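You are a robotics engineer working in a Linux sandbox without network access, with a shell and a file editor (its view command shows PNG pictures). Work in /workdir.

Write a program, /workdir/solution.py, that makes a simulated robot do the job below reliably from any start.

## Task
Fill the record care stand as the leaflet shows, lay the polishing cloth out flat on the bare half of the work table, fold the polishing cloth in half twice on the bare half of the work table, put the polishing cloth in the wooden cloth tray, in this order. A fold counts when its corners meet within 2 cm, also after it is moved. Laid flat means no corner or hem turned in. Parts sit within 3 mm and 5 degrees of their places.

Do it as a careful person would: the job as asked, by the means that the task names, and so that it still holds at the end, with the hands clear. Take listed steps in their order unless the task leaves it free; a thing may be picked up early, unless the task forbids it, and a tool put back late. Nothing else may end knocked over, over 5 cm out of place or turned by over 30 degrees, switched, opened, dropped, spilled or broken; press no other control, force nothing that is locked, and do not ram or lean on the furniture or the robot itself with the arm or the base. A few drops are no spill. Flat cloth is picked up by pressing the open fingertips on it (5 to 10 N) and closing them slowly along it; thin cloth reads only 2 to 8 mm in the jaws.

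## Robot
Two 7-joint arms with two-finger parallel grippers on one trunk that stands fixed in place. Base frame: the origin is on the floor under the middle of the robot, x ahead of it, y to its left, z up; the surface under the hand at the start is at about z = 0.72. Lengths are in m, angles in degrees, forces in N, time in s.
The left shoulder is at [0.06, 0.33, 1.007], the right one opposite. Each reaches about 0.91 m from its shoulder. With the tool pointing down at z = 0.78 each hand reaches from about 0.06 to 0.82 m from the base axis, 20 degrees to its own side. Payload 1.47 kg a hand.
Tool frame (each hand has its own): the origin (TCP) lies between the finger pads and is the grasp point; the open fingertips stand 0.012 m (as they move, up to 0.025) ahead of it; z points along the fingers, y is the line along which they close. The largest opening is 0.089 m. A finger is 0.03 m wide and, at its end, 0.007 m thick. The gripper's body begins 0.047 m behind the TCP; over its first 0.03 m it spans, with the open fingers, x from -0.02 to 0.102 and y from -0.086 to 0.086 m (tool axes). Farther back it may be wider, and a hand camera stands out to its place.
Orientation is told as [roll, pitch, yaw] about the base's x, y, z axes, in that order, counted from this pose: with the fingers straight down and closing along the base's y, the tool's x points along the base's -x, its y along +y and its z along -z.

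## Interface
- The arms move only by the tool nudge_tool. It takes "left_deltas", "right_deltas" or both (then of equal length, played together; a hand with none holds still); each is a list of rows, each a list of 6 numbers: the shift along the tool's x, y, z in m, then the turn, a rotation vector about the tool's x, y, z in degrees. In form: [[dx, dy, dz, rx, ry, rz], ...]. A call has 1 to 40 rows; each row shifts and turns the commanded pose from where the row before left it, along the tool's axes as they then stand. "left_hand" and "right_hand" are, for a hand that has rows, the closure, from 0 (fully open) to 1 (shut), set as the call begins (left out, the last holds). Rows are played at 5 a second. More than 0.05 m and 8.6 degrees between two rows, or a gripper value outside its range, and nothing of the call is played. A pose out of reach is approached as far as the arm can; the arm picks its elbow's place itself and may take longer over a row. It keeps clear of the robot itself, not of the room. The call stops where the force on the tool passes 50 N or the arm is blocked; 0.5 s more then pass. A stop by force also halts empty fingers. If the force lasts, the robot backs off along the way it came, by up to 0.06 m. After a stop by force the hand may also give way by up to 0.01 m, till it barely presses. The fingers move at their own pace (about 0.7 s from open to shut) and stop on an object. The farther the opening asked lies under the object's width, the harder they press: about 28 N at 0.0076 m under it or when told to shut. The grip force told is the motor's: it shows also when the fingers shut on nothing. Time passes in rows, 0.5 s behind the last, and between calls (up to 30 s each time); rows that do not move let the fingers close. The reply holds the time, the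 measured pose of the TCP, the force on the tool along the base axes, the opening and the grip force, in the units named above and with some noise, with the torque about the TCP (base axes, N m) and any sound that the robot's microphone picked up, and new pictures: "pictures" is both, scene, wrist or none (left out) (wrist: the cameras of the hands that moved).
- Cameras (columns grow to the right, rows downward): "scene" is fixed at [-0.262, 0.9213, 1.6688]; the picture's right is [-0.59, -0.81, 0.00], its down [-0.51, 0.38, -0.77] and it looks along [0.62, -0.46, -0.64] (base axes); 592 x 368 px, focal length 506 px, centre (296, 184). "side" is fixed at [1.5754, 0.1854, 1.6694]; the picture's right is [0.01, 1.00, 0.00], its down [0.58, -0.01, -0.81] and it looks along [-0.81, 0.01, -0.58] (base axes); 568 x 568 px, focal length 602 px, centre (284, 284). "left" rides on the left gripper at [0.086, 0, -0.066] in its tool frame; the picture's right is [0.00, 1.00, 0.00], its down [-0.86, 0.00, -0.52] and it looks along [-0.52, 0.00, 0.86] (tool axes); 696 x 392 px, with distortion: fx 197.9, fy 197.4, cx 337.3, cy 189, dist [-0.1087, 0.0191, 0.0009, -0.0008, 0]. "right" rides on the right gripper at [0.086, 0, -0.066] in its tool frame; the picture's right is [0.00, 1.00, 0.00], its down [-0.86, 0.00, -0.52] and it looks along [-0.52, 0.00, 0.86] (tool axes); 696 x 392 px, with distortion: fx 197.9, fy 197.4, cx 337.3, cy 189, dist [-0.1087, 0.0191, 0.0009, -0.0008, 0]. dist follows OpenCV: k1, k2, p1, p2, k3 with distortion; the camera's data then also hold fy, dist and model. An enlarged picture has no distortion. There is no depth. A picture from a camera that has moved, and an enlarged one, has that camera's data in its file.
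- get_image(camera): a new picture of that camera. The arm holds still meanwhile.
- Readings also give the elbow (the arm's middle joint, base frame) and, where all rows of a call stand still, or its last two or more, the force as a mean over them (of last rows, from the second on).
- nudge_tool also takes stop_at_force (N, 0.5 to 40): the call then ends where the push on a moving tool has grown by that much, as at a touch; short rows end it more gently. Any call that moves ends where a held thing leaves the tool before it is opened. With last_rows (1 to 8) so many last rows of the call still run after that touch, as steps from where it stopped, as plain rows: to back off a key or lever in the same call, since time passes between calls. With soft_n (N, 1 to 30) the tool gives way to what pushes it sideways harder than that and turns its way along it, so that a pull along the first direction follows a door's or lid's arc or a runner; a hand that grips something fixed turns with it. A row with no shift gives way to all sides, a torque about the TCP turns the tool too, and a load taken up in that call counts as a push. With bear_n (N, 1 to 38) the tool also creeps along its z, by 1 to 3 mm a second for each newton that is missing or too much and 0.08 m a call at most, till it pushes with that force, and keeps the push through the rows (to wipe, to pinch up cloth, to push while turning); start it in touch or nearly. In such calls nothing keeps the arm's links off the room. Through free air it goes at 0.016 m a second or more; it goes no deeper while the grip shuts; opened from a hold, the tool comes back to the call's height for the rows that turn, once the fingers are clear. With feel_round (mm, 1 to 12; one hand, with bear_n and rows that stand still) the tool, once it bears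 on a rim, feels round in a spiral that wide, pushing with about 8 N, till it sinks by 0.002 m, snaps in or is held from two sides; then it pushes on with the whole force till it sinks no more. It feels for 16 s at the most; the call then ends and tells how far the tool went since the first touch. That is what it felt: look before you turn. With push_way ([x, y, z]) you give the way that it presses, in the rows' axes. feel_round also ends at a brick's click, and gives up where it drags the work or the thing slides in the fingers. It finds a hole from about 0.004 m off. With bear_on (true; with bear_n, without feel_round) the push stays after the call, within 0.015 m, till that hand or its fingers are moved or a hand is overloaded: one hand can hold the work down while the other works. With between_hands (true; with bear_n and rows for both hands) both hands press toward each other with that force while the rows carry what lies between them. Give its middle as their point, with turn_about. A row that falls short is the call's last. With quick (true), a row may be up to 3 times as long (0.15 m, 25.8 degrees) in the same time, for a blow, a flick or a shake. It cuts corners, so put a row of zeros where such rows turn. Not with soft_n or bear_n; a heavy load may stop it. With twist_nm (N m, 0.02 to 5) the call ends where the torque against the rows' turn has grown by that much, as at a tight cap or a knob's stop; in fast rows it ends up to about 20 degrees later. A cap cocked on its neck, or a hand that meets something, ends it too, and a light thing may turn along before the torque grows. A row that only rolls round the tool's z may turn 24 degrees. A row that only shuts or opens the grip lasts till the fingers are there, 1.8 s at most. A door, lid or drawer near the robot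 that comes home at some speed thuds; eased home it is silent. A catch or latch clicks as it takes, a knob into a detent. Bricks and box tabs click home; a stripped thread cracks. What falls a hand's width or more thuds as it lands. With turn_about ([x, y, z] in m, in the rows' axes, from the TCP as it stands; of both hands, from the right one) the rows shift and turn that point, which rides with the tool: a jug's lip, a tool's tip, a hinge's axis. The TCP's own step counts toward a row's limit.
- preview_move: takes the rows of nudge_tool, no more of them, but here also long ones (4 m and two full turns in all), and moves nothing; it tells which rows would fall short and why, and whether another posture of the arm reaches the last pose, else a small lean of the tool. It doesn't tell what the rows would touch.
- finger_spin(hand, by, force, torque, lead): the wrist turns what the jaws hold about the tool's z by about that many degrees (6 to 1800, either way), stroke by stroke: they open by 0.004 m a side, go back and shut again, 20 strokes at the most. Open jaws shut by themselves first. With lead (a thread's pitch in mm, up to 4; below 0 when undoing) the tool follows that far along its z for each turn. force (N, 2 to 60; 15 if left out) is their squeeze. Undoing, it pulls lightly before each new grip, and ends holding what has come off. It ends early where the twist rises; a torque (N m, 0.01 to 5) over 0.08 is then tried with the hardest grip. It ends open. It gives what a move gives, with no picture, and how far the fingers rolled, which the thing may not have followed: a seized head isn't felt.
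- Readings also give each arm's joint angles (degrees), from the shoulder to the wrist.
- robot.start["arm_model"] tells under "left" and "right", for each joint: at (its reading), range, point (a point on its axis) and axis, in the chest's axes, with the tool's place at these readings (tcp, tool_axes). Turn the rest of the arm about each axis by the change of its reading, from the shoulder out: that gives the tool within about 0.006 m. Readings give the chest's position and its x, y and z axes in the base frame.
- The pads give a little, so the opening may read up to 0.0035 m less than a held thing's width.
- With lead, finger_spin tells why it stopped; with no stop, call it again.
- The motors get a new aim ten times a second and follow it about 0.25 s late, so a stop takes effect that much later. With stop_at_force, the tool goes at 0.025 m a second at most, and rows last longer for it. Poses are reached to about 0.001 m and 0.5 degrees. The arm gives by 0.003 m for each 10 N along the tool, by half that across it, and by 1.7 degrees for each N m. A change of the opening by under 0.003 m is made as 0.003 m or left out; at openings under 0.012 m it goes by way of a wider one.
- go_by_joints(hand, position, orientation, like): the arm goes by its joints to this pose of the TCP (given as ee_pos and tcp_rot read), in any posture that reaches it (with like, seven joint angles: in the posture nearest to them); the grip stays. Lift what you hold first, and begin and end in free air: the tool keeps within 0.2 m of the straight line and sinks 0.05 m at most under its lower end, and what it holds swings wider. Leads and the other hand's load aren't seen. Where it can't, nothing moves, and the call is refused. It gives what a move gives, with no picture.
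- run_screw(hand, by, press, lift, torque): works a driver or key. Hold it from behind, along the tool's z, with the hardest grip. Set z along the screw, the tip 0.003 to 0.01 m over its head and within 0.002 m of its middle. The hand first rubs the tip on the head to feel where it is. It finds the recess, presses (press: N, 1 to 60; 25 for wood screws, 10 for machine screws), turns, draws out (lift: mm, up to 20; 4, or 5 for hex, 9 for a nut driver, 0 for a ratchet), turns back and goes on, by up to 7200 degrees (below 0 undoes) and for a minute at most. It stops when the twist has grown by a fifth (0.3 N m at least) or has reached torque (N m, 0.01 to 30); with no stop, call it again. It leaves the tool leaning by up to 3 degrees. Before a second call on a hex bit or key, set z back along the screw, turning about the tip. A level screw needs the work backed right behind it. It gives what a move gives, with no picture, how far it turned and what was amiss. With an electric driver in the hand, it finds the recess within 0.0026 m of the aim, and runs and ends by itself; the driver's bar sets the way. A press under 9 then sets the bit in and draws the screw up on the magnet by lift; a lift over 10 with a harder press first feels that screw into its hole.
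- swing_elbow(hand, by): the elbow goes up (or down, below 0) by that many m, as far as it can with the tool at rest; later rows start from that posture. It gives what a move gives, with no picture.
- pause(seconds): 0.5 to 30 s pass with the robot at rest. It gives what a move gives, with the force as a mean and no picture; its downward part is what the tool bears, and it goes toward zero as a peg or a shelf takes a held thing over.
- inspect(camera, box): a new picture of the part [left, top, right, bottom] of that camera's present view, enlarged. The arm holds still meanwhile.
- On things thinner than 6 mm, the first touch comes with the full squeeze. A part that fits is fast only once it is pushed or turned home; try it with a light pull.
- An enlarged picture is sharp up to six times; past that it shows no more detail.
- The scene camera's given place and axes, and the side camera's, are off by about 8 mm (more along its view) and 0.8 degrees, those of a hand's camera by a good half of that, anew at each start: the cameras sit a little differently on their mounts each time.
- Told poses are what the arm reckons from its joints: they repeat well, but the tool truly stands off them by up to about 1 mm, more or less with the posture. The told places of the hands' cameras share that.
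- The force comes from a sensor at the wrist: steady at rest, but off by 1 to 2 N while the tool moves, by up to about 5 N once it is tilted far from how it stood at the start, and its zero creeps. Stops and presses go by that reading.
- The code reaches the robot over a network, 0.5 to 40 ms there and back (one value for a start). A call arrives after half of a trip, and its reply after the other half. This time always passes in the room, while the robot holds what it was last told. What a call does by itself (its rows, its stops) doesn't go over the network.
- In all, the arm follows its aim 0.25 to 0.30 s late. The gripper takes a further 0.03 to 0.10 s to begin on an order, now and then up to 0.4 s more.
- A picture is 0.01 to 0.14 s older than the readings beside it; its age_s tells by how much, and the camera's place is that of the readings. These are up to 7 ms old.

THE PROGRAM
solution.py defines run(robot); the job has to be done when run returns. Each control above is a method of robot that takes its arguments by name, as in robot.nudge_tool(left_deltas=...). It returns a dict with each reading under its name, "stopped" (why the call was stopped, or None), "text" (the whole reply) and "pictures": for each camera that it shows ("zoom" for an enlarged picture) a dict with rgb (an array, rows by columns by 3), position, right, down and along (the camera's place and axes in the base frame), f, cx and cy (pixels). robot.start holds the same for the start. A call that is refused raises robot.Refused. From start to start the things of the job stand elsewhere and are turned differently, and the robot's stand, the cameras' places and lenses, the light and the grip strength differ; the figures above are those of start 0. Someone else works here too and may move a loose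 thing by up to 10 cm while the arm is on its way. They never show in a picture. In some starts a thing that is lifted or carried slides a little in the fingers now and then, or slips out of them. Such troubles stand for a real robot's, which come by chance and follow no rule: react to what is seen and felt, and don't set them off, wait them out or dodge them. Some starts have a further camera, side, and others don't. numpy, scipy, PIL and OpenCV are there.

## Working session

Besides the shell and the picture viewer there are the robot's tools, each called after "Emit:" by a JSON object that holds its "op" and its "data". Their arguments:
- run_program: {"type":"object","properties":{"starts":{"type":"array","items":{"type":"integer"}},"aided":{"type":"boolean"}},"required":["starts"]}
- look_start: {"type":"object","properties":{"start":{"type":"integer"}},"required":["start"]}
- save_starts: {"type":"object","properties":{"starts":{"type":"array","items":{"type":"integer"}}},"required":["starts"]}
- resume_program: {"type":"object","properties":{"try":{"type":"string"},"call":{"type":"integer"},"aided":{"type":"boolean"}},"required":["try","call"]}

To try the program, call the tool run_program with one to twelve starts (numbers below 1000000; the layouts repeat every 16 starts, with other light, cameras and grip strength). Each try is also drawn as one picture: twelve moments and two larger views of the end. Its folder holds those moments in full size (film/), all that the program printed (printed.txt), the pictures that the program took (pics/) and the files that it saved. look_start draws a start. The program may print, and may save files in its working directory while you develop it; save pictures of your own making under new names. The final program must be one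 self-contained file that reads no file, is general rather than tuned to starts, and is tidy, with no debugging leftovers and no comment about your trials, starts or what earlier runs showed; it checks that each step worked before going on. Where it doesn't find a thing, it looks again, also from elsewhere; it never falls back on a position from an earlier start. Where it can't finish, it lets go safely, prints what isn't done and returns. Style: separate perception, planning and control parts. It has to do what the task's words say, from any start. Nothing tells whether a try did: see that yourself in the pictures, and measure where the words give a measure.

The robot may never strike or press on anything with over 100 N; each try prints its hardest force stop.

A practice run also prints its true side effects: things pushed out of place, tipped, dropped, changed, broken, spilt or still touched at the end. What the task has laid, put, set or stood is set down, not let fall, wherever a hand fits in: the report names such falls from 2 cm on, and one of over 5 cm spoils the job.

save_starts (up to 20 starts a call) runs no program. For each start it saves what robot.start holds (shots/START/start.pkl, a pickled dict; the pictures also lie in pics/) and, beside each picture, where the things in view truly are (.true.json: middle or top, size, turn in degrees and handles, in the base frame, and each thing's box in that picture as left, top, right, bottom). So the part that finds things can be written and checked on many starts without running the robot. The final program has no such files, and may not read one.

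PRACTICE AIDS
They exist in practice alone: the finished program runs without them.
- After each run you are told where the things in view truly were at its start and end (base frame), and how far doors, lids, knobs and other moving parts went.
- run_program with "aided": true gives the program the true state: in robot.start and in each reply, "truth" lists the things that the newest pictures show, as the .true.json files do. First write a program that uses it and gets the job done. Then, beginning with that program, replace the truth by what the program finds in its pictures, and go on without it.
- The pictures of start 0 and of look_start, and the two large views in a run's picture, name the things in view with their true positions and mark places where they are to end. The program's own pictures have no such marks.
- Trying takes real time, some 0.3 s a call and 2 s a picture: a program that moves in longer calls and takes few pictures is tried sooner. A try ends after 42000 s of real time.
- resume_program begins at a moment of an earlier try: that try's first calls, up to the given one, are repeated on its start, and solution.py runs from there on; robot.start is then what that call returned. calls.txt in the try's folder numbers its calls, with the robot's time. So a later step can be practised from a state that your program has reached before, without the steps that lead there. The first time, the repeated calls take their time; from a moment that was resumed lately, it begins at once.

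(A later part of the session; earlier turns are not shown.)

```bash
cd /workdir && cat src/i_cloth.py
```

```text
# ======================================================================================
# The job, steps 2 to 4: the cloth
# ======================================================================================

BENCH_LOOKS = (([0.07, 0.0, 0.42], 0), ([0.20, 0.10, 0.33], 25), ([0.03, 0.14, 0.44], 10))
BENCH_MIDDLE = np.array([0.18, 0.0, 0.0])
BOTH = ("left", "right")
MOST_SPREADS = 3
ROUNDS = 70
PATIENCE = 1200


class Bench:
    """The bare strip of table between the board and the tray, and the hands' moves over it. Places are given
    in its frame: from the middle of its near edge, x into the table, y to the left, z up from the top."""

    def __init__(self, rig, board):
        self.rig = rig
        self.board = board
        self.frame = Pose(at_height(board.world([-0.2, -0.33, 0]), TABLE_Z), board.axes)
        self.tray = None
        self.width = 0.0
        self.holding = set()
        self.free_torques = {}

    def survey(self):
        """Finds the table's edge and the tray, and centres the frame between the tray and the board."""
        for eye, yaw in BENCH_LOOKS:
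            self.bring_camera(eye, [0.12, 0, 0], yaw)
            view = self.rig.look("left", self.frame.world([[x, y, 0] for x in (-0.08, 0.3) for y in (-0.5, 0.25)]))
            edge = find_table_edge(view, self.board)
            self.tray = edge and find_tray(view, edge)
            if self.tray:
                right, left = edge.local(self.tray.skin(0.05))[:, 1].max(), edge.local(self.board.skin(0.05))[:, 1].min()
                self.frame, self.width = edge.carrying(Pose([0, (left + right) / 2, 0])), left - right
                return
        raise Unfinished("the table's edge and the wooden cloth tray weren't found")

    def tray_lane(self):
        """The tray's middle, with x pointing from the bare strip into the tray."""
        tray = self.frame.relative(self.tray)
        return Pose(tray.at, about_up(wrapped(heading(tray.axes[:, 0]), 90) - 90))

    # ---- looking ----

    def bring_camera(self, eye, target, yaw):
        pose = look_pose("left", self.frame.world(eye), self.frame.world(target), heading(self.frame.axes[:, 0]) + yaw)
        self.travel({"left": pose} if self.holding else {"left": pose, "right": RESTING["right"]}, 0.18, {"left": 0.0})

    def view(self, look, middle):
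        """A view of the table about a middle, from one of the BENCH_LOOKS or from part of the way toward that middle."""
        eye, yaw = BENCH_LOOKS[look]
        self.bring_camera(eye + 0.45 * middle * LEFTWARD, middle + AHEAD * 0.02, yaw)
        return self.rig.look("left", self.frame.world(middle + [[x, y, 0] for x in (-0.21, 0.2) for y in (-0.27, 0.27)]))

    def follow_tray(self):
        """Brings the tray's place up to date."""
        view = self.rig.look("left", around(self.tray.at, 0.22))
        tray = fit_tray(view, self.tray) or find_tray(view, self.frame)
        if tray is None:
            self.survey()
        else:
            self.tray = tray

    def obstacles(self):
        """What a hand has to keep off besides the table: the board with its load, and a hand that holds the cloth."""
        return [Body(LADEN_BOARD, self.board.at, self.board.axes), *map(self.rig.hand, self.holding)]

    # ---- moving ----

    def move(self, paths, *pace, **options):
        """Moves hands as the rig does. A hand that has let go may still be stopped by the cloth leaving it; it then goes on."""
        stopped = self.rig.move(paths, *pace, **options)
        if stopped and any(f"({side} hand): the held thing left" in stopped for side in set(paths) - self.holding):
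            stopped = self.rig.move(paths, *pace, **options)
        if stopped:
            raise Setback(stopped)

    def tip(self, side):
        return self.frame.local(fingertips(self.rig.pose(side), self.rig.gap(side)))

    def travel(self, goals, height, gaps=None):
        """Takes hands to their goals, with the TCP at least so high over the table on the way."""
        paths = {}
        for side, goal in goals.items():
            ends = [within_reach(side, Pose(at_height(pose.at, max(pose.at[2], TABLE_Z + height)), pose.axes))
                    for pose in (self.rig.pose(side), goal)]
            paths[side] = [ends[0], *(within_reach(side, pose) for pose in between(side, *ends)), goal]
        longest = max(map(len, paths.values()))
        self.move({side: [path[round(k * (len(path) - 1) / (longest - 1))] for k in range(longest)] for side, path in paths.items()},
                  0.22, gaps, 1)

    def rest(self, *sides):
        self.travel({side: RESTING[side] for side in sides}, 0.2)

    def lead(self, tracks, speed, stance=None, **options):
        """Leads the fingertips of each hand along its track, in a stance or else with the yaw that it has."""
        def axes(side, point):
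            return self.frame.axes @ tool_axes(0, 0, stance[side]) if side in (stance or ()) else upright(side, self.rig.pose(side), point)

        return self.rig.move({side: [tip_pose(side, point, axes(side, point)) for point in self.frame.world(track)]
                              for side, track in tracks.items()}, speed, **options)

    def carry(self, tracks, speed, stance=None, **options):
        """Leads hands that hold the cloth, and makes sure that they still do."""
        stopped = self.lead(tracks, speed, stance, **options)
        if stopped:
            raise Setback(stopped)
        self.check_hold()

    def check_hold(self):
        if any(self.rig.gap(side) < 0.00015 for side in self.holding):
            raise Setback("the fingers don't hold the cloth")

    def hover(self, poses, gap, clear=0.004, outline=None):
        """Brings the fingertips down to just over each hand's pose, making sure that the cloth still has its outline."""
        over = {side: pose.shifted(UP * 0.035) for side, pose in poses.items()}
        if len(poses) == 2:
            room = max(0.26 - apart(*(pose.at for pose in poses.values())), 0) / 2 * self.frame.axes[:, 1]
            over = {side: pose.shifted(SIDES[side] * room) for side, pose in over.items()}
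        self.travel(over, 0.09, dict.fromkeys(poses, gap))
        if outline and outline.disagreement(self.rig.look(next(iter(poses)))) > 0.001:
            raise Setback("the cloth has been moved")
        self.move({side: [pose.shifted(UP * 0.03)] for side, pose in poses.items()}, 0.07, rest=0)
        self.lower(poses, clear)

    def lower(self, poses, clear=0.004):
        """Lowers hands to just over their poses, and notes the torques that they feel in free air."""
        self.move({side: [pose.shifted(UP * clear)] for side, pose in poses.items()}, 0.07)
        self.free_torques.update({side: self.rig.torque(side) for side in poses})

    def touch(self, poses, gap, force, clear=0.004):
        """Brings the fingertips down at each hand's pose till they bear on the cloth."""
        self.hover(poses, gap, clear)
        self.bear(list(poses), force)

    def bear(self, sides, force):
        for _ in range(10):
            self.rig.hold(sides, 2, bear_n=force)
            if all(self.rig.force(side)[2] > 0.5 * force for side in sides):
                if any(self.tip(side)[2] > 0.03 for side in sides):
                    break
                return
        raise Setback("the fingertips don't bear on the cloth")

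    def imbalance(self, side):
        """The torque by which one fingertip bears more than the other."""
        return (self.rig.torque(side) - self.free_torques[side])[0]

    def level(self, sides, force, gap=None):
        """Rolls hands that bear on the cloth so that both fingertips press alike, while the fingers go to the opening gap."""
        rows = {side: [[0.0, 0.0, 0.0, float(np.clip(3.0 * self.imbalance(side), -0.7, 0.7)), 0.0, 0.0], [0.0] * 6, [0.0] * 6] for side in sides}
        self.rig.play(rows, None if gap is None else dict.fromkeys(sides, gap), bear_n=force)

    def bear_evenly(self, sides, force):
        self.bear(sides, force)
        for _ in range(3):
            if max(abs(self.imbalance(side)) / self.rig.gap(side) for side in sides) < 0.15 * force:
                break
            self.level(sides, force)

    def gather(self, sides, opening, force=PINCH_FORCE, last_force=None):
        """Presses the open fingertips on the cloth and shuts them along it, step by step.
        Easing to a small last_force lets lower layers drop out of the ridge."""
        self.holding.update(sides)
        self.bear_evenly(sides, force)
        for gap in np.arange(opening - 0.008, 0.02, -0.008):
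            self.level(sides, force, gap)
        if last_force:
            self.rig.hold(sides, 2, bear_n=last_force)
        self.level(sides, last_force or force, 0.0)
        self.check_hold()

    def firm_up(self, side, force, squeeze):
        """Shuts the fingers anew on the ridge that they have raised, if they don't squeeze it so hard."""
        for _ in range(2):
            if self.rig.grip(side) < squeeze:
                self.rig.hold([side], 1, bear_n=force)
            if self.rig.grip(side) >= squeeze:
                break
            for gap in (0.014, 0.0):
                self.rig.hold([side], 2, gap, bear_n=force)

    def pinch(self, poses, opening, clear=0.004, outline=None, force=PINCH_FORCE, last_force=None, squeeze=2):
        """Pinches the cloth up at each hand's pose and lifts it a little."""
        self.hover(poses, opening, clear, outline)
        self.gather(list(poses), opening, force, last_force)
        for side in poses:
            self.firm_up(side, last_force or force, squeeze)
        self.move({side: [self.rig.pose(side).shifted(UP * 0.025)] for side in poses}, 0.08, rest=0)
        self.check_hold()

    def open(self, sides, gap):
        self.rig.hold(sides, 2, gap)
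        self.holding.difference_update(sides)

    def let_go(self, sides, gap=0.04, sweep=(0, 0, 0)):
        """Opens the fingers where they are, sweeps them aside and lifts them out of the cloth."""
        self.open(sides, gap)
        paths = {}
        for side in sides:
            pose = self.rig.pose(side)
            tip = fingertips(pose) + self.frame.axes @ sweep
            paths[side] = [tip_pose(side, tip, pose.axes), tip_pose(side, tip + UP * 0.08, upright(side, pose, tip))]
        self.move(paths, 0.11, rest=0)

    def put_down(self):
        """Lays whatever the hands hold on the strip, and lets go of it there."""
        if self.holding:
            middle = np.mean([self.tip(side) for side in self.holding], axis=0)
            if middle[2] < 0.04 and middle[0] > 0.03 and abs(middle[1]) < 0.2:
                track = np.array([at_height(middle, 0.012)])
            else:
                track = np.array([at_height(middle, max(middle[2], 0.06)), [0.27, 0, 0.06], [0.27, 0, 0.025]])
            self.lead({side: track + at_height(self.tip(side) - middle, 0) for side in self.holding}, 0.12, rest=1)
            self.let_go(list(self.holding))

    def rest_free_hands(self):
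        """Takes each hand that holds nothing to its resting place, by the joints if its arm is in a tight posture."""
        for side in sorted(set(BOTH) - self.holding, key=lambda side: -self.tip(side)[2]):
            try:
                self.rest(side)
            except Setback:
                pose = self.rig.pose(side)
                self.move({side: [within_reach(side, Pose(at_height(pose.at, RESTING[side].at[2]), pose.axes))]}, 0.15)
                self.rig.take_posture(side, RESTING[side].at.tolist(), tool_yaw(RESTING[side].axes))

    def withdraw(self):
        """Lays down whatever the hands hold and takes them away, as far as that can be done."""
        for step in (self.rest_free_hands, self.put_down, self.rest_free_hands):
            with contextlib.suppress(Setback, self.rig.robot.Refused):
                step()

    def press(self, points):
        """Presses each hand's shut fingers on the cloth at its point."""
        self.touch({side: press_pose(side, self.frame, np.array(point)) for side, point in points.items()}, 0.0, 4)

    def slide(self, points):
        """Slides each hand that presses on the cloth to its point."""
        self.move({side: [press_pose(side, self.frame, np.array(point))] for side, point in points.items()}, 0.07, rest=1, bear_n=4)

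    def lift_off(self, sides):
        self.move({side: [within_reach(side, self.rig.pose(side).shifted(UP * 0.08))] for side in sides}, 0.17, rest=0)

    def shift_cloth(self, start, goal):
        """Presses the left hand's open fingers on the cloth and slides and turns it from one pose to another.
        It leaves the table's edge first, and goes sideways last."""
        turn = wrapped(heading(goal.axes[:, 0]) - heading(start.axes[:, 0]))
        shifts = (goal.at - start.at) * [[1, 0, 0], [1, 1, 0]] @ self.frame.axes.T
        pose = pinch_pose("left", self.frame.world(start.at), heading(self.frame.carrying(start).axes[:, 1]), 0.08, 175 - turn / 2)
        if pose is None:
            raise Setback("the cloth is out of reach")
        self.touch({"left": pose}, 0.08, 5)
        pose = self.rig.pose("left")
        path = [Pose(pose.at + shift, about_up(share * turn) @ pose.axes) for shift, share in zip(shifts, (0.4, 1.0))]
        self.rig.move({"left": path}, 0.07, rest=1, bear_n=5)
        self.lift_off(["left"])


class ClothWork:
    """Lays the cloth flat, folds it twice and puts it in the tray."""

    def __init__(self, rig, bench):
        self.rig = rig
        self.bench = bench
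        self.folds = 0
        self.crease = 0.0
        self.is_put = False
        self.remedies = []
        self.setbacks = 0
        self.spreads = 0
        self.tail = -AHEAD

    def observe(self, looks=(0,), middle=BENCH_MIDDLE):
        views = [self.bench.view(look, middle) for look in looks]
        return Outline(views, self.bench.frame, middle + UP * (0.0015 + 0.0025 * self.folds))

    def find_cloth(self):
        """The cloth's outline, on the bare strip or in the tray, from one place after another."""
        middles = [BENCH_MIDDLE, at_height(self.bench.tray_lane().at, TRAY_FLOOR)]
        for look in range(len(BENCH_LOOKS)):
            for middle in middles[::-1] if self.is_put else middles:
                outline = self.observe((look,), middle)
                if outline.area > 0.005:
                    return outline
        raise Unfinished("the polishing cloth isn't to be seen")

    def carry_both(self, track, span, speed, stance=None, step=0.0):
        """Leads both hands along a track, so far apart along the bench's y, and the right one higher by step."""
        self.bench.carry({"left": np.array(track) + [0, span / 2, 0], "right": np.array(track) + [0, -span / 2, step]},
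                         speed, stance)

    def span(self):
        return apart(self.bench.tip("left"), self.bench.tip("right"))

    def midway(self):
        return (self.bench.tip("left") + self.bench.tip("right")) / 2

    # ---- laying flat ----
< truncated lines 300-352 >
        """The outline of the cloth, which has to reach up to the right hand."""
        outline = self.observe()
        if outline.gap(self.bench.tip("right"))[0] > 0.09:
            raise Setback("the cloth has slipped out of the fingers")
        return outline

    def spread(self, outline):
        """Opens the cloth out, so that a hem lies open on its near side."""
        bench = self.bench
        self.take_by(tip_grips(self.observe((0, 1), outline.middle), bench.tray_lane(), self.tail), 0.007)
        self.tail = -AHEAD
        self.trail([[0.15, -0.2, 0.1], [0.15, -0.31, 0.05]])
        outline = self.observe_held()
        grip = shoulder_grip(outline, bench.tip("right"), range(-45, 46))
        self.note(outline, grip)
        if grip is None:
            bench.rest("left")
            self.lay_out()
            return
        self.spread_by(grip)
        outline, held = self.observe_held(), bench.tip("right")
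        grip = None if open_hem(outline) else shoulder_grip(outline, held, range(10, 100)) or shoulder_grip(outline, held, range(-70, -10))
        self.note(outline, grip)
        if grip is not None:
            self.spread_by(grip)
        bench.let_go(["right"])

    def turn_over(self, pinches, stance):
        """Lifts the cloth by its near hem and lays it on its other face, combing it over the table's edge."""
        self.bench.pinch(pinches, CREASE_OPENING, force=8)
        self.carry_both([at_height(self.midway(), 0.06), [0.1, 0, 0.27], [-0.05, 0, 0.27], [-0.05, 0, 0.15], [0.04, 0, 0.06],
                         [0.27, 0, 0.025], [0.285, 0, 0.015]], self.span() - 0.002, 0.15, stance)
        self.bench.let_go(BOTH)

    def lift_by_near_hem(self, outline, pinches, stance):
        """Lifts the cloth by its near hem till it hangs free, and lays it down again."""
        self.bench.pinch(pinches, CREASE_OPENING, force=8)
        self.peek('hem')
        self.carry_both([self.midway() + [0.01, 0, 0.03], [0.2, 0, 0.2], [0.27, 0, 0.275]], self.span() - 0.002, 0.15, stance)
        self.lay_down(outline, stance)

    def swing_round(self, outline, pinches):
        """Lifts the cloth by its right hem, swings that round to where the near hem was, and lays the cloth down again."""
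        bench = self.bench
        bench.pinch({"left": pinches["left"]}, CREASE_OPENING, force=8)
        bench.move({"left": [leaning_back("left", self.rig.pose("left"), 25)]}, 0.1, rest=0)
        bench.pinch({"right": pinches["right"]}, CREASE_OPENING, force=8)
        self.peek('hem')
        span = self.span() - 0.002
        for turn, middle in ((60, [0.17, -0.08, 0.12]), (30, [0.18, -0.04, 0.22]), (0, [0.27, 0, 0.275])):
            bench.carry({side: [middle + sign * span / 2 * about_up(turn)[:, 1]] for side, sign in SIDES.items()},
                        0.17, {side: yaw + turn for side, yaw in NARROW.items()}, rest=0)
        self.lay_down(outline, NARROW)

    def lay_down(self, outline, stance):
        """Lays the hanging cloth down toward the robot till the hem in the hands hangs over the table's edge.
        One hand after the other lets go and presses on the far part, and then both draw the hem back over the edge."""
        bench = self.bench
        span = self.stretch(stance) if self.span() < 0.25 else self.span()
        self.carry_both([[0.325, 0, 0.278]], span, 0.15, stance)
        self.carry_both([[0.32, 0, 0.256], [0.285, 0, 0.236], [0.245, 0, 0.22], [0.205, 0, 0.198], [0.08, 0, 0.078], [0.02, 0, 0.05],
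                         [-0.022, 0, 0.046], [-0.02, 0, 0.02], [-0.014, 0, 0.008]], span, 0.12, stance)
        for side, sign in SIDES.items():
            bench.let_go([side], 0.03, [-0.012, 0, 0])
            bench.press({side: [0.14, sign * 0.13, 0]})
            if bench.holding and outline.later_share(self.rig.look(side), fingertips(self.rig.pose(side))) < 0.6:
                raise Setback("too little of the cloth lies on the table")
        bench.slide({side: [0.262, sign * 0.13, 0] for side, sign in SIDES.items()})
        bench.lift_off(BOTH)

    def pull_in(self, outline):
        """Slides cloth that hangs over the table's edge onto the table."""
        start = outline.centre + AHEAD * 0.04
        self.bench.press({"left": start})
        self.bench.slide({"left": [start[0] + np.clip(0.33 - outline.points[:, 0].max(), 0.02, 0.08), 0, 0]})
        self.bench.lift_off(["left"])

    def smooth(self, outline, square):
        """Slides the near hem over the table's edge, which opens what is tucked under there. Then one hand after
        the other goes to a far corner, and both draw these corners apart and pull the cloth back by them."""
        bench, points = self.bench, square.local(outline.points)
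        near = points[:, 0].min()
        slid = Pose([-0.055 - near, 0, 0])
        holds = {side: [near + 0.085, sign * 0.13, 0] for side, sign in SIDES.items()}
        bench.press({side: square.world(hold) for side, hold in holds.items()})
        bench.slide({side: slid.world(hold) for side, hold in holds.items()})
        corners = {side: slid.world(points[(points @ [1, sign, 0]).argmax()] - [0.012, sign * 0.002, 0]) for side, sign in SIDES.items()}
        for side in BOTH:
            bench.press({side: corners[side]})
        self.peek('corners')
        for pull in (0, 0.322 - max(corner[0] for corner in corners.values())):
            bench.slide({side: [corners[side][0] + pull, sign * (HALF + 0.001), 0] for side, sign in SIDES.items()})
        bench.lift_off(BOTH)

    def wipe(self, square, corner):
        """Holds the cloth down with one hand, and wipes outward over one of its CORNERS with the other."""
        bench = self.bench
        side, other = BOTH if corner[1] > 0 else BOTH[::-1]
        start, end = (press_pose(side, bench.frame, square.world(corner * place)) for place in (HALF - 0.06, HALF + 0.012))
        bench.press({other: square.world([0, -0.14 * corner[1], 0])})
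        bench.hover({side: start}, 0.0)
        bench.move({side: [end.shifted(UP * 0.003)]}, 0.05, rest=0)
        bench.lift_off(BOTH)

    def flatten(self, outline, square):
        """Applies the first suitable remedy for which the hands find a hold. Failing that, it spreads the cloth anew."""
        near, side = near_pinches(self.bench.frame, outline), side_pinches(self.bench.frame, outline)
        steps = {"pull": partial(self.pull_in, outline),
                 "smooth": partial(self.smooth, outline, square),
                 "wipe": partial(self.wipe, square, CORNERS[faults(outline, square).argmax()]),
                 "lift": near and partial(self.lift_by_near_hem, outline, *near),
                 "turn": near and partial(self.turn_over, *near),
                 "swing": side and partial(self.swing_round, outline, side)}
        remedy = next(filter(steps.get, suitable_remedies(outline, square, self.remedies)), None)
        if remedy:
            self.remedies.append(remedy)
            steps[remedy]()
        elif self.spreads >= MOST_SPREADS:
            self.remedies, self.spreads = [], 0
            self.loosen(outline)
        else:
            self.remedies, self.spreads = [], self.spreads + 1
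            self.spread(outline)

    # ---- folding ----

    def fold_first(self, outline, pinches):
        """Lifts the cloth by its middle line, so that it hangs in half, and combs it over the table's edge as it lays it down."""
        bench = self.bench
        bench.pinch(pinches, CREASE_OPENING, outline=outline)
        span = self.span() - 0.001
        self.carry_both([at_height(self.midway(), 0.06), at_height(self.midway(), 0.16), [-0.04, 0, 0.16]], span, 0.15, WIDE)
        self.carry_both([[-0.04, 0, 0.06], [0.0, 0, 0.03], [0.05, 0, 0.012], [0.16, 0, 0.005]], span, 0.12, WIDE)
        bench.open(BOTH, 0.018)
        self.folds, self.crease, self.remedies = 1, 0.0, []
        self.carry_both([[0.165, 0, 0.014], [0.183, 0, 0.012], [0.191, 0, 0.0015]], span, 0.06, WIDE)
        bench.lift_off(BOTH)

    def straighten(self, strip):
        """Draws the folded strip along by one end, which takes waves out of it."""
        self.remedies.append("straighten")
        self.bench.press({"left": strip.world(LEFTWARD * (HALF - 0.04))})
        self.bench.slide({"left": strip.world(LEFTWARD * (HALF - 0.01))})
        self.bench.lift_off(["left"])

    def fold_second(self, outline, strip):
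        """Folds the strip in the same way. The right hand pinches the first crease, which has both layers, and lifts it
        to a tent, so that the left hand can gather both layers beside the hems."""
        bench = self.bench
        line = bench.frame.carrying(strip).carrying(Pose(np.zeros(3), about_up(90)))
        ridge, gathering = close_pinch("right", line, -0.07, CREASE_OPENING), close_pinch("left", line, 0.05, GATHER_OPENING)
        bench.hover({"left": gathering.shifted(UP * 0.016), "right": ridge}, CREASE_OPENING, outline=outline)
        bench.gather(["right"], CREASE_OPENING, 15)
        self.peek('ridge')
        ridge = self.rig.pose("right")
        for attempt, force in enumerate((PINCH_FORCE, 14, 14)):
            if attempt:
                self.rig.hold(["left"], 4, 0.08, bear_n=PINCH_FORCE)
                bench.holding.remove("left")
                bench.move({"right": [ridge.shifted(UP * 0.01)], "left": [gathering.shifted(UP * 0.03)]}, 0.06, rest=0)
            bench.move({"right": [ridge.shifted(UP * 0.03)], "left": [gathering.shifted(UP * 0.03)]}, 0.06, {"left": GATHER_OPENING})
            self.peek('tent', outline, line)
            bench.lower({"left": gathering})
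            bench.gather(["left"], GATHER_OPENING, force)
            length = outline.later_length(self.rig.look("left"), line.carrying(Pose(LEFTWARD * 0.05))) - self.rig.gap("left")
            self.peek('pinched', length)
            if length < GATHERED_LENGTH:
                break
        span, middle, lane = self.span() - 0.001, at_height(self.midway(), 0), -0.095 * LEFTWARD
        self.carry_both([middle + UP * 0.06, middle + UP * 0.15, lane + [-0.04, 0, 0.15]], span, 0.15, CLOSE, 0.0165)
        self.carry_both(lane + [[-0.04, 0, 0.05], [0.0, 0, 0.025], [0.05, 0, 0.008], [0.15, 0, 0.004]], span, 0.12, CLOSE, 0.0165)
        bench.open(BOTH, 0.018)
        self.folds, self.crease, self.remedies = 2, 0.0, []
        self.carry_both([self.midway() + UP * 0.06], span, 0.15, CLOSE)
        self.carry_both([self.midway() + UP * 0.04], 0.28, 0.2, CLOSE)

    def take_crease(self, outline, packet):
        """Takes the twice folded cloth with the right hand by the middle of its last crease."""
        bench = self.bench
        bench.rest("left")
        bench.hover({"right": bench.frame.carrying(crease_pinch(packet))}, EDGE_OPENING, 0.005, outline)
        bench.bear(["right"], 5)
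        bench.holding.add("right")
        for gap in (EDGE_OPENING - 0.012, 0.0):
            self.rig.hold(["right"], 2, gap, bear_n=5)
        self.peek('taken')
        if not 0.0013 < self.rig.gap("right") < 0.008:
            bench.let_go(["right"], EDGE_OPENING)
            raise Setback("the fingers haven't taken the crease")

    def settle(self, outline, packet):
        """Lifts the twice folded cloth by its last crease and draws it along, which brings its layers in line."""
        self.remedies.append("settle")
        self.take_crease(outline, packet)
        track = at_height(self.bench.tip("right"), 0) + [[0.0, 0, 0.03], [0.0, 0, 0.06], [0.05, 0, 0.05], [0.08, 0, 0.02], [0.09, 0, 0.008]]
        self.bench.carry({"right": track}, 0.08)
        self.bench.let_go(["right"], 0.024)

    def shift(self, pose, goal):
        self.bench.shift_cloth(pose, goal)
        self.crease = heading(goal.axes[:, 0])

    # ---- putting away ----

    def put_away(self, outline, packet):
        """Takes the folded cloth by its last crease and draws it over the rim into the tray."""
        bench, tray = self.bench, self.bench.tray_lane()
        self.take_crease(outline, packet)
        rim, end, stance = -TRAY_ROOM / 2, HALF / 2 - 0.014, heading(tray.axes[:, 0]) - 90
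        track = [[rim - 0.015, 0, 0.045], [rim + 0.03, 0, 0.045], [0, 0, 0.03], [end - 0.003, 0, 0.018], [end, 0, 0.012]]
        bench.carry({"right": [bench.tip("right") + 0.012 * packet.axes[:, 0] + UP * 0.025, *tray.world(track)]}, 0.08, {"right": stance})
        self.is_put = True
        bench.let_go(["right"], 0.024)

    # ---- the order of things ----

    def take_next_step(self):
        """Looks how the cloth lies and takes the step that is due. Returns whether all is done."""
        outline = self.find_cloth()
        self.report(outline)
        if self.folds == 2:
            self.bench.follow_tray()
            if lies_in_tray(outline, self.bench.tray_lane()):
                return True
        folded = find_folded(outline, self.folds, self.crease) if self.folds and not self.is_put else None
        if self.folds == 2 and not self.remedies and outline.area < 0.29 * CLOTH_SIDE ** 2:
            self.settle(outline, fit_oblong(outline, SIZES[2], self.crease))
        elif self.folds == 1 and folded is None and not self.remedies and abs(outline.area / CLOTH_SIDE ** 2 - 0.5) < 0.04:
            self.straighten(fit_oblong(outline, SIZES[1], self.crease))
        elif folded is None:
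            if self.folds:
                self.folds, self.is_put, self.remedies, self.spreads = 0, False, [], MOST_SPREADS
            square = fit_oblong(outline, SIZES[0])
            pinches = paired_pinches(self.bench.frame, square, CLOTH_SIDE - 2 * SIDE_INSET, WIDE)
            if pinches and faults(outline, square).max() < FLAT_WITHIN:
                self.fold_first(outline, pinches)
            else:
                self.flatten(outline, square)
        elif self.folds == 1:
            goal = Pose([HALF + 0.018, -0.04, 0], about_up(-90))
            if lies_at(folded, goal, 0.015, 4):
                self.fold_second(outline, folded)
            else:
                self.shift(folded, goal)
        else:
            goal = self.bench.tray_lane().carrying(Pose([-(TRAY_ROOM + HALF) / 2 - 0.04, 0, 0]))
            if lies_at(folded, goal, 0.015, 6):
                self.put_away(outline, folded)
            else:
                self.shift(folded, goal)
        return False

    def finish(self):
        """Takes step after step. It gives up on cloth that isn't flat after PATIENCE seconds."""
        self.bench.survey()
        trouble, deadline = "the cloth doesn't come to lie as it should", self.rig.time + PATIENCE
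        for _ in range(ROUNDS):
            if not self.folds and self.rig.time > deadline:
                break
            try:
                if self.take_next_step():
                    return
                self.setbacks = 0
            except Setback as setback:
                trouble = str(setback)
                self.setbacks += 1
                self.bench.withdraw()
        raise Unfinished(trouble)
```

```bash
cd /workdir && sed -n 298,356p src/i_cloth.py; cat src/z_run.py; cat dbg.py; cat e2.py
```

```text
    # ---- laying flat ----

    def take_by(self, grips, clear, **forces):
        """Pinches the cloth with the right hand at one of the grips: the first in reach, or a later one after a setback."""
        bench = self.bench
        choices = ((grip_pose("right", bench.frame.carrying(grip), opening, bench.obstacles()), opening) for grip, opening in grips)
        choices = list(itertools.islice((choice for choice in choices if choice[0]), self.setbacks + 1))
        if not choices:
            raise Setback("the cloth is out of reach")
        bench.rest("left")
        bench.pinch({"right": choices[-1][0]}, choices[-1][1], clear, **forces)
        self.peek('first')

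    def trail(self, track):
        """Lifts what the right hand holds till it hangs free, and lays it out toward the tray in a long shape."""
        self.bench.carry({"right": [self.bench.tip("right") + UP * 0.08, [0.14, 0.06, 0.40], [0.14, 0.08, 0.40], [0.14, 0.02, 0.34], *track]}, 0.17)

    def lay_out(self):
        """Lays what the right hand holds on the strip, so that its lowest point, which is a corner, lies at the left."""
        self.trail([[0.15, -0.11, 0.1], [0.15, -0.17, 0.012]])
        self.bench.let_go(["right"])
        self.tail = LEFTWARD

    def loosen(self, outline):
        """Lifts the top layer by its middle, so that folds fall open, and lays the cloth out again."""
        self.take_by([(middle_grip(outline, self.bench.tray_lane()), CREASE_OPENING)], 0.02, force=7, last_force=3)
        self.lay_out()

    def stretch(self, stance=None):
        """Draws the hands apart till the cloth between them is taut. Returns the span at which they can carry it."""
        middle = self.midway()
        self.bench.lead({side: [middle + sign * 0.17 * LEFTWARD] for side, sign in SIDES.items()}, 0.05, stance, rest=0, stop_at_force=2.5)
        self.bench.check_hold()
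        return self.span() - 0.006

    def spread_by(self, grip):
        """Takes a grip with the left hand, stretches the cloth between both hands and combs it over the table's edge.
        The right hand keeps hold."""
        bench = self.bench
        pose = grip_pose("left", bench.frame.carrying(grip), CREASE_OPENING, bench.obstacles())
        if pose is None:
            raise Setback("the cloth is out of reach")
        bench.pinch({"left": pose}, CREASE_OPENING, 0.006, force=8, last_force=3, squeeze=15)
        self.peek('second')
        middles = np.linspace(at_height(self.midway(), 0.1), [0.1, 0, 0.3], 3)
        ways = np.linspace(heading(bench.tip("left") - bench.tip("right")) % 360, 90, 3)
        arms = np.array([about_up(way)[:, 0] for way in ways]) * (self.span() - 0.003) / 2
        bench.carry({side: middles + sign * arms for side, sign in SIDES.items()}, 0.17, rest=0)
        self.carry_both([[0.1, 0, 0.33]], self.span(), 0.17, {"left": WIDE["left"]})
        self.carry_both([[-0.05, 0, 0.33], [-0.05, 0, 0.2], [0.04, 0, 0.08], [0.14, 0, 0.04], [0.29, 0, 0.03], [0.3, 0, 0.015]],
                        self.stretch(), 0.17)
        bench.let_go(["left"])

    def observe_held(self):
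        """The outline of the cloth, which has to reach up to the right hand."""
        outline = self.observe()
        if outline.gap(self.bench.tip("right"))[0] > 0.09:
            raise Setback("the cloth has slipped out of the fingers")
# ======================================================================================
# The whole job
# ======================================================================================

STEPS = ("filling the record care stand", "laying the polishing cloth flat", "folding it twice", "putting it in its tray")


def run(robot):
    rig = Rig(robot)
    stand, cloth = StandWork(rig), None
    try:
        stand.fill()
        cloth = ClothWork(rig, Bench(rig, stand.board))
        cloth.finish()
        print("Done: the stand is filled, and the cloth lies folded twice in its tray.")
    except (Setback, Unfinished, robot.Refused) as trouble:
        steps_done = 1 + cloth.folds if cloth else 0
        print(f"Not done: {', '.join(STEPS[steps_done:])}. Stopped because {trouble}.")
    with contextlib.suppress(Setback, robot.Refused):
        if cloth:
            cloth.bench.withdraw()
        else:
            stand.back_off()


# ---- development logging (not part of the final file) ----
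import time as _time, pickle as _pickle, traceback as _tb
np.set_printoptions(precision=1, suppress=True, linewidth=200)
_T0 = _time.time(); _LOG = []; _N = [0]; _RIG = [None]; _TRUTH = {}; _LAST = ['']
def log(*a):
    with open('log.txt', 'a') as f: print('%5.1f' % (_RIG[0].readings['time'] if _RIG[0] else 0), *a, file=f)
def _draw(view, bs, name):
    im = view.rgb[..., ::-1].astype(np.uint8).copy()
    for b in bs:
        m = EdgeMatches(view, b, [o for o in bs if o is not b], 0.001)
        for u, w in zip(view.project(b.world(m.points)), m.weights): cv2.circle(im, tuple(int(x) for x in np.round(u)), 1, (0, 255, 0) if w > .3 else (255, 0, 255), -1)
    cv2.imwrite('d%03d_%s.png' % (_N[0], name), im)
_call = Rig.call
def _logged(self, control, **a):
    if __import__('os').path.exists('/workdir/STOPFILE') or __import__('os').path.exists('STOPFILE'): raise RuntimeError('stopped by hand')
    _RIG[0] = self; r = _call(self, control, **a); _N[0] += 1
    t = r.get('truth')
    if t: _TRUTH.update({x['name']: x for x in (t['things'] if isinstance(t, dict) else t)})
    if control == 'inspect':
        _pickle.dump((r['pictures']['zoom'], a['camera'], self.cameras[a['camera']].mount, self.cameras[a['camera']].gains, {s: (self.pose(s).at, self.pose(s).axes, self.gap(s)) for s in SIDES}, dict(_TRUTH)), open('v%03d.pkl' % _N[0], 'wb'))
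        log('#%d look' % _N[0], a['camera'])
    else:
        sides = [s for s in SIDES if s + '_deltas' in a or a.get('hand') == s]
        log('#%d' % _N[0], control[:5], len(a.get('left_deltas') or a.get('right_deltas') or []), {k: (round(v, 2) if isinstance(v, float) else v) for k, v in a.items() if 'deltas' not in k and k != 'push_way'} or '',
            *['%s %s %s gap %.1f g%.0f F%s' % (s[0], self.pose(s).at * 1000, np.array(self.readings[s + '_tcp_rot']), self.gap(s) * 1000, self.readings[s + '_grip_force'], self.force(s)) for s in sides], ('STOP ' + r['stopped'][:60]) if r.get('stopped') else '')
        _LAST[0] = r.get('text', '')
        if 'feel_round' in a or 'sound' in r and r['sound']: log('   ', r['text'][:300].replace('\n', ' '), r.get('sound'))
    return r
Rig.call = _logged
_move = Rig.move
def _moved(self, *a, **k):
    r = _move(self, *a, **k)
    if r and 'fell short' in r: log('   SHORT', _LAST[0][:260].replace('\n', ' '), self.readings['left_joint angles'], self.readings['right_joint angles'])
    return r
Rig.move = _moved
def _wrap(cls, name, after=None):
    f = getattr(cls, name)
    def g(self, *a, **k):
        name in ('recheck', 'search') or log('>', name, *[x.name for x in a if isinstance(x, Part)])
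        try: r = f(self, *a, **k)
        except Setback as e: log('< SETBACK', name, e); raise
        if after: after(self, r, *a)
        return r
    setattr(cls, name, g)
def _err(name, body):
    t = _TRUTH.get(name)
    return (body.middle - t['centre']) * 1000 if t else None
def _after_stand(self, r):
    log('mount', self.rig.cameras['left'].mount * 1000, 'stand', _err('record care stand', self.stand), round(self.stand.yaw, 2))
_wrap(StandWork, 'find_stand', _after_stand)
for _n in ('find_part', 'pick', 'insert', 'put_in', 'back_off'): _wrap(StandWork, _n)
_wrap(StandWork, 'recheck', lambda self, r, part, body, *a: log('  recheck', None if r is None else ((r.at - body.at) * 1000, _err(part.name, r))))
_wrap(StandWork, 'search', lambda self, r, parts, views: log('  search', [p.name.split()[-1] + ':' + ('seated' if p in self.seated else str(_err(p.name, self.loose[p])) if p in self.loose else 'LOST') for p in parts]))
_ns = StandWork.note_slide
def _note_slide(self, view):
    load = self.load; was = load.as_seen; e = self.seat(load.part).put(self.rig.pose(self.side).carrying(was)); seen, merit = self.seen_in_hand(view, e, self.things())
    _ns(self, view)
    log('  slide', 'TAKEN' if load.as_seen is not was else '', (seen.at - was.at) * 1000, was.turn_to(seen), 'ev0 %.2f unmoved %.2f fit %.2f' % (load.merit, evidence(view, e, self.things()), merit), 'stand ev %.2f' % evidence(view, fit(self.stand, view, [e, *self.other_parts()]), [e, *self.other_parts()]))
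StandWork.note_slide = _note_slide
for _n in ('loosen', 'settle', 'bring_near', 'turn_over', 'take_by', 'lay_out', 'spread_by', 'lift_by_near_hem', 'swing_round', 'wipe', 'straighten', 'comb_out', 'pull_in', 'smooth', 'fold_first', 'fold_second', 'shift', 'put_away'):
    if hasattr(ClothWork, _n): _wrap(ClothWork, _n)
_run = run
def run(robot):
    try: _run(robot)
    except Exception: log(_tb.format_exc()); print(_tb.format_exc()[-200:])
    log('done real %.0f' % (_time.time() - _T0))
CAP = 480
_T00 = [None]
_tns0 = ClothWork.take_next_step
def _capped(self):
    if _T00[0] is None: _T00[0] = self.rig.time - 35
    if self.rig.time - _T00[0] > CAP + (0, 90, 170)[self.folds]: self.report(self.find_cloth()); raise Unfinished('dev time cap')
    return _tns0(self)
ClothWork.take_next_step = _capped
_lit = lies_in_tray
def lies_in_tray(o, t):
    r = _lit(o, t)
    if r: log('  > INTRAY')
    return r and (_RIG[0].time - _T00[0] > CAP - 60 or START in (5, 32, 30))
if START in (5, 32):
    def _fill(self):
        self.rig.move({"right": [RESTING['right']]}); self.rig.take_posture("left", *PARKED); self.search = lambda *a: True; self.find_stand()
    StandWork.fill = _fill
FORCE = {1: 'swing', 6: 'swing', 30: 'swing', 4: 'swing', 3: 'wipe', 8: 'wipe', 29: 'wipe'}
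_sr = suitable_remedies; _FORCED = []
def suitable_remedies(o, sq, tried):
    if START in FORCE and not _FORCED and tried[-1:] == ['lift'] and faults(o, sq).max() < 0.045: _FORCED.append(1); yield FORCE[START]
    yield from _sr(o, sq, tried)
_sw = ClothWork.swing_round
_ld = ClothWork.lay_down
def _ld2(self, o, st):
    if self.remedies[-1:] == ['swing']: self.peek('top')
    _ld(self, o, st)
ClothWork.lay_down = _ld2
```

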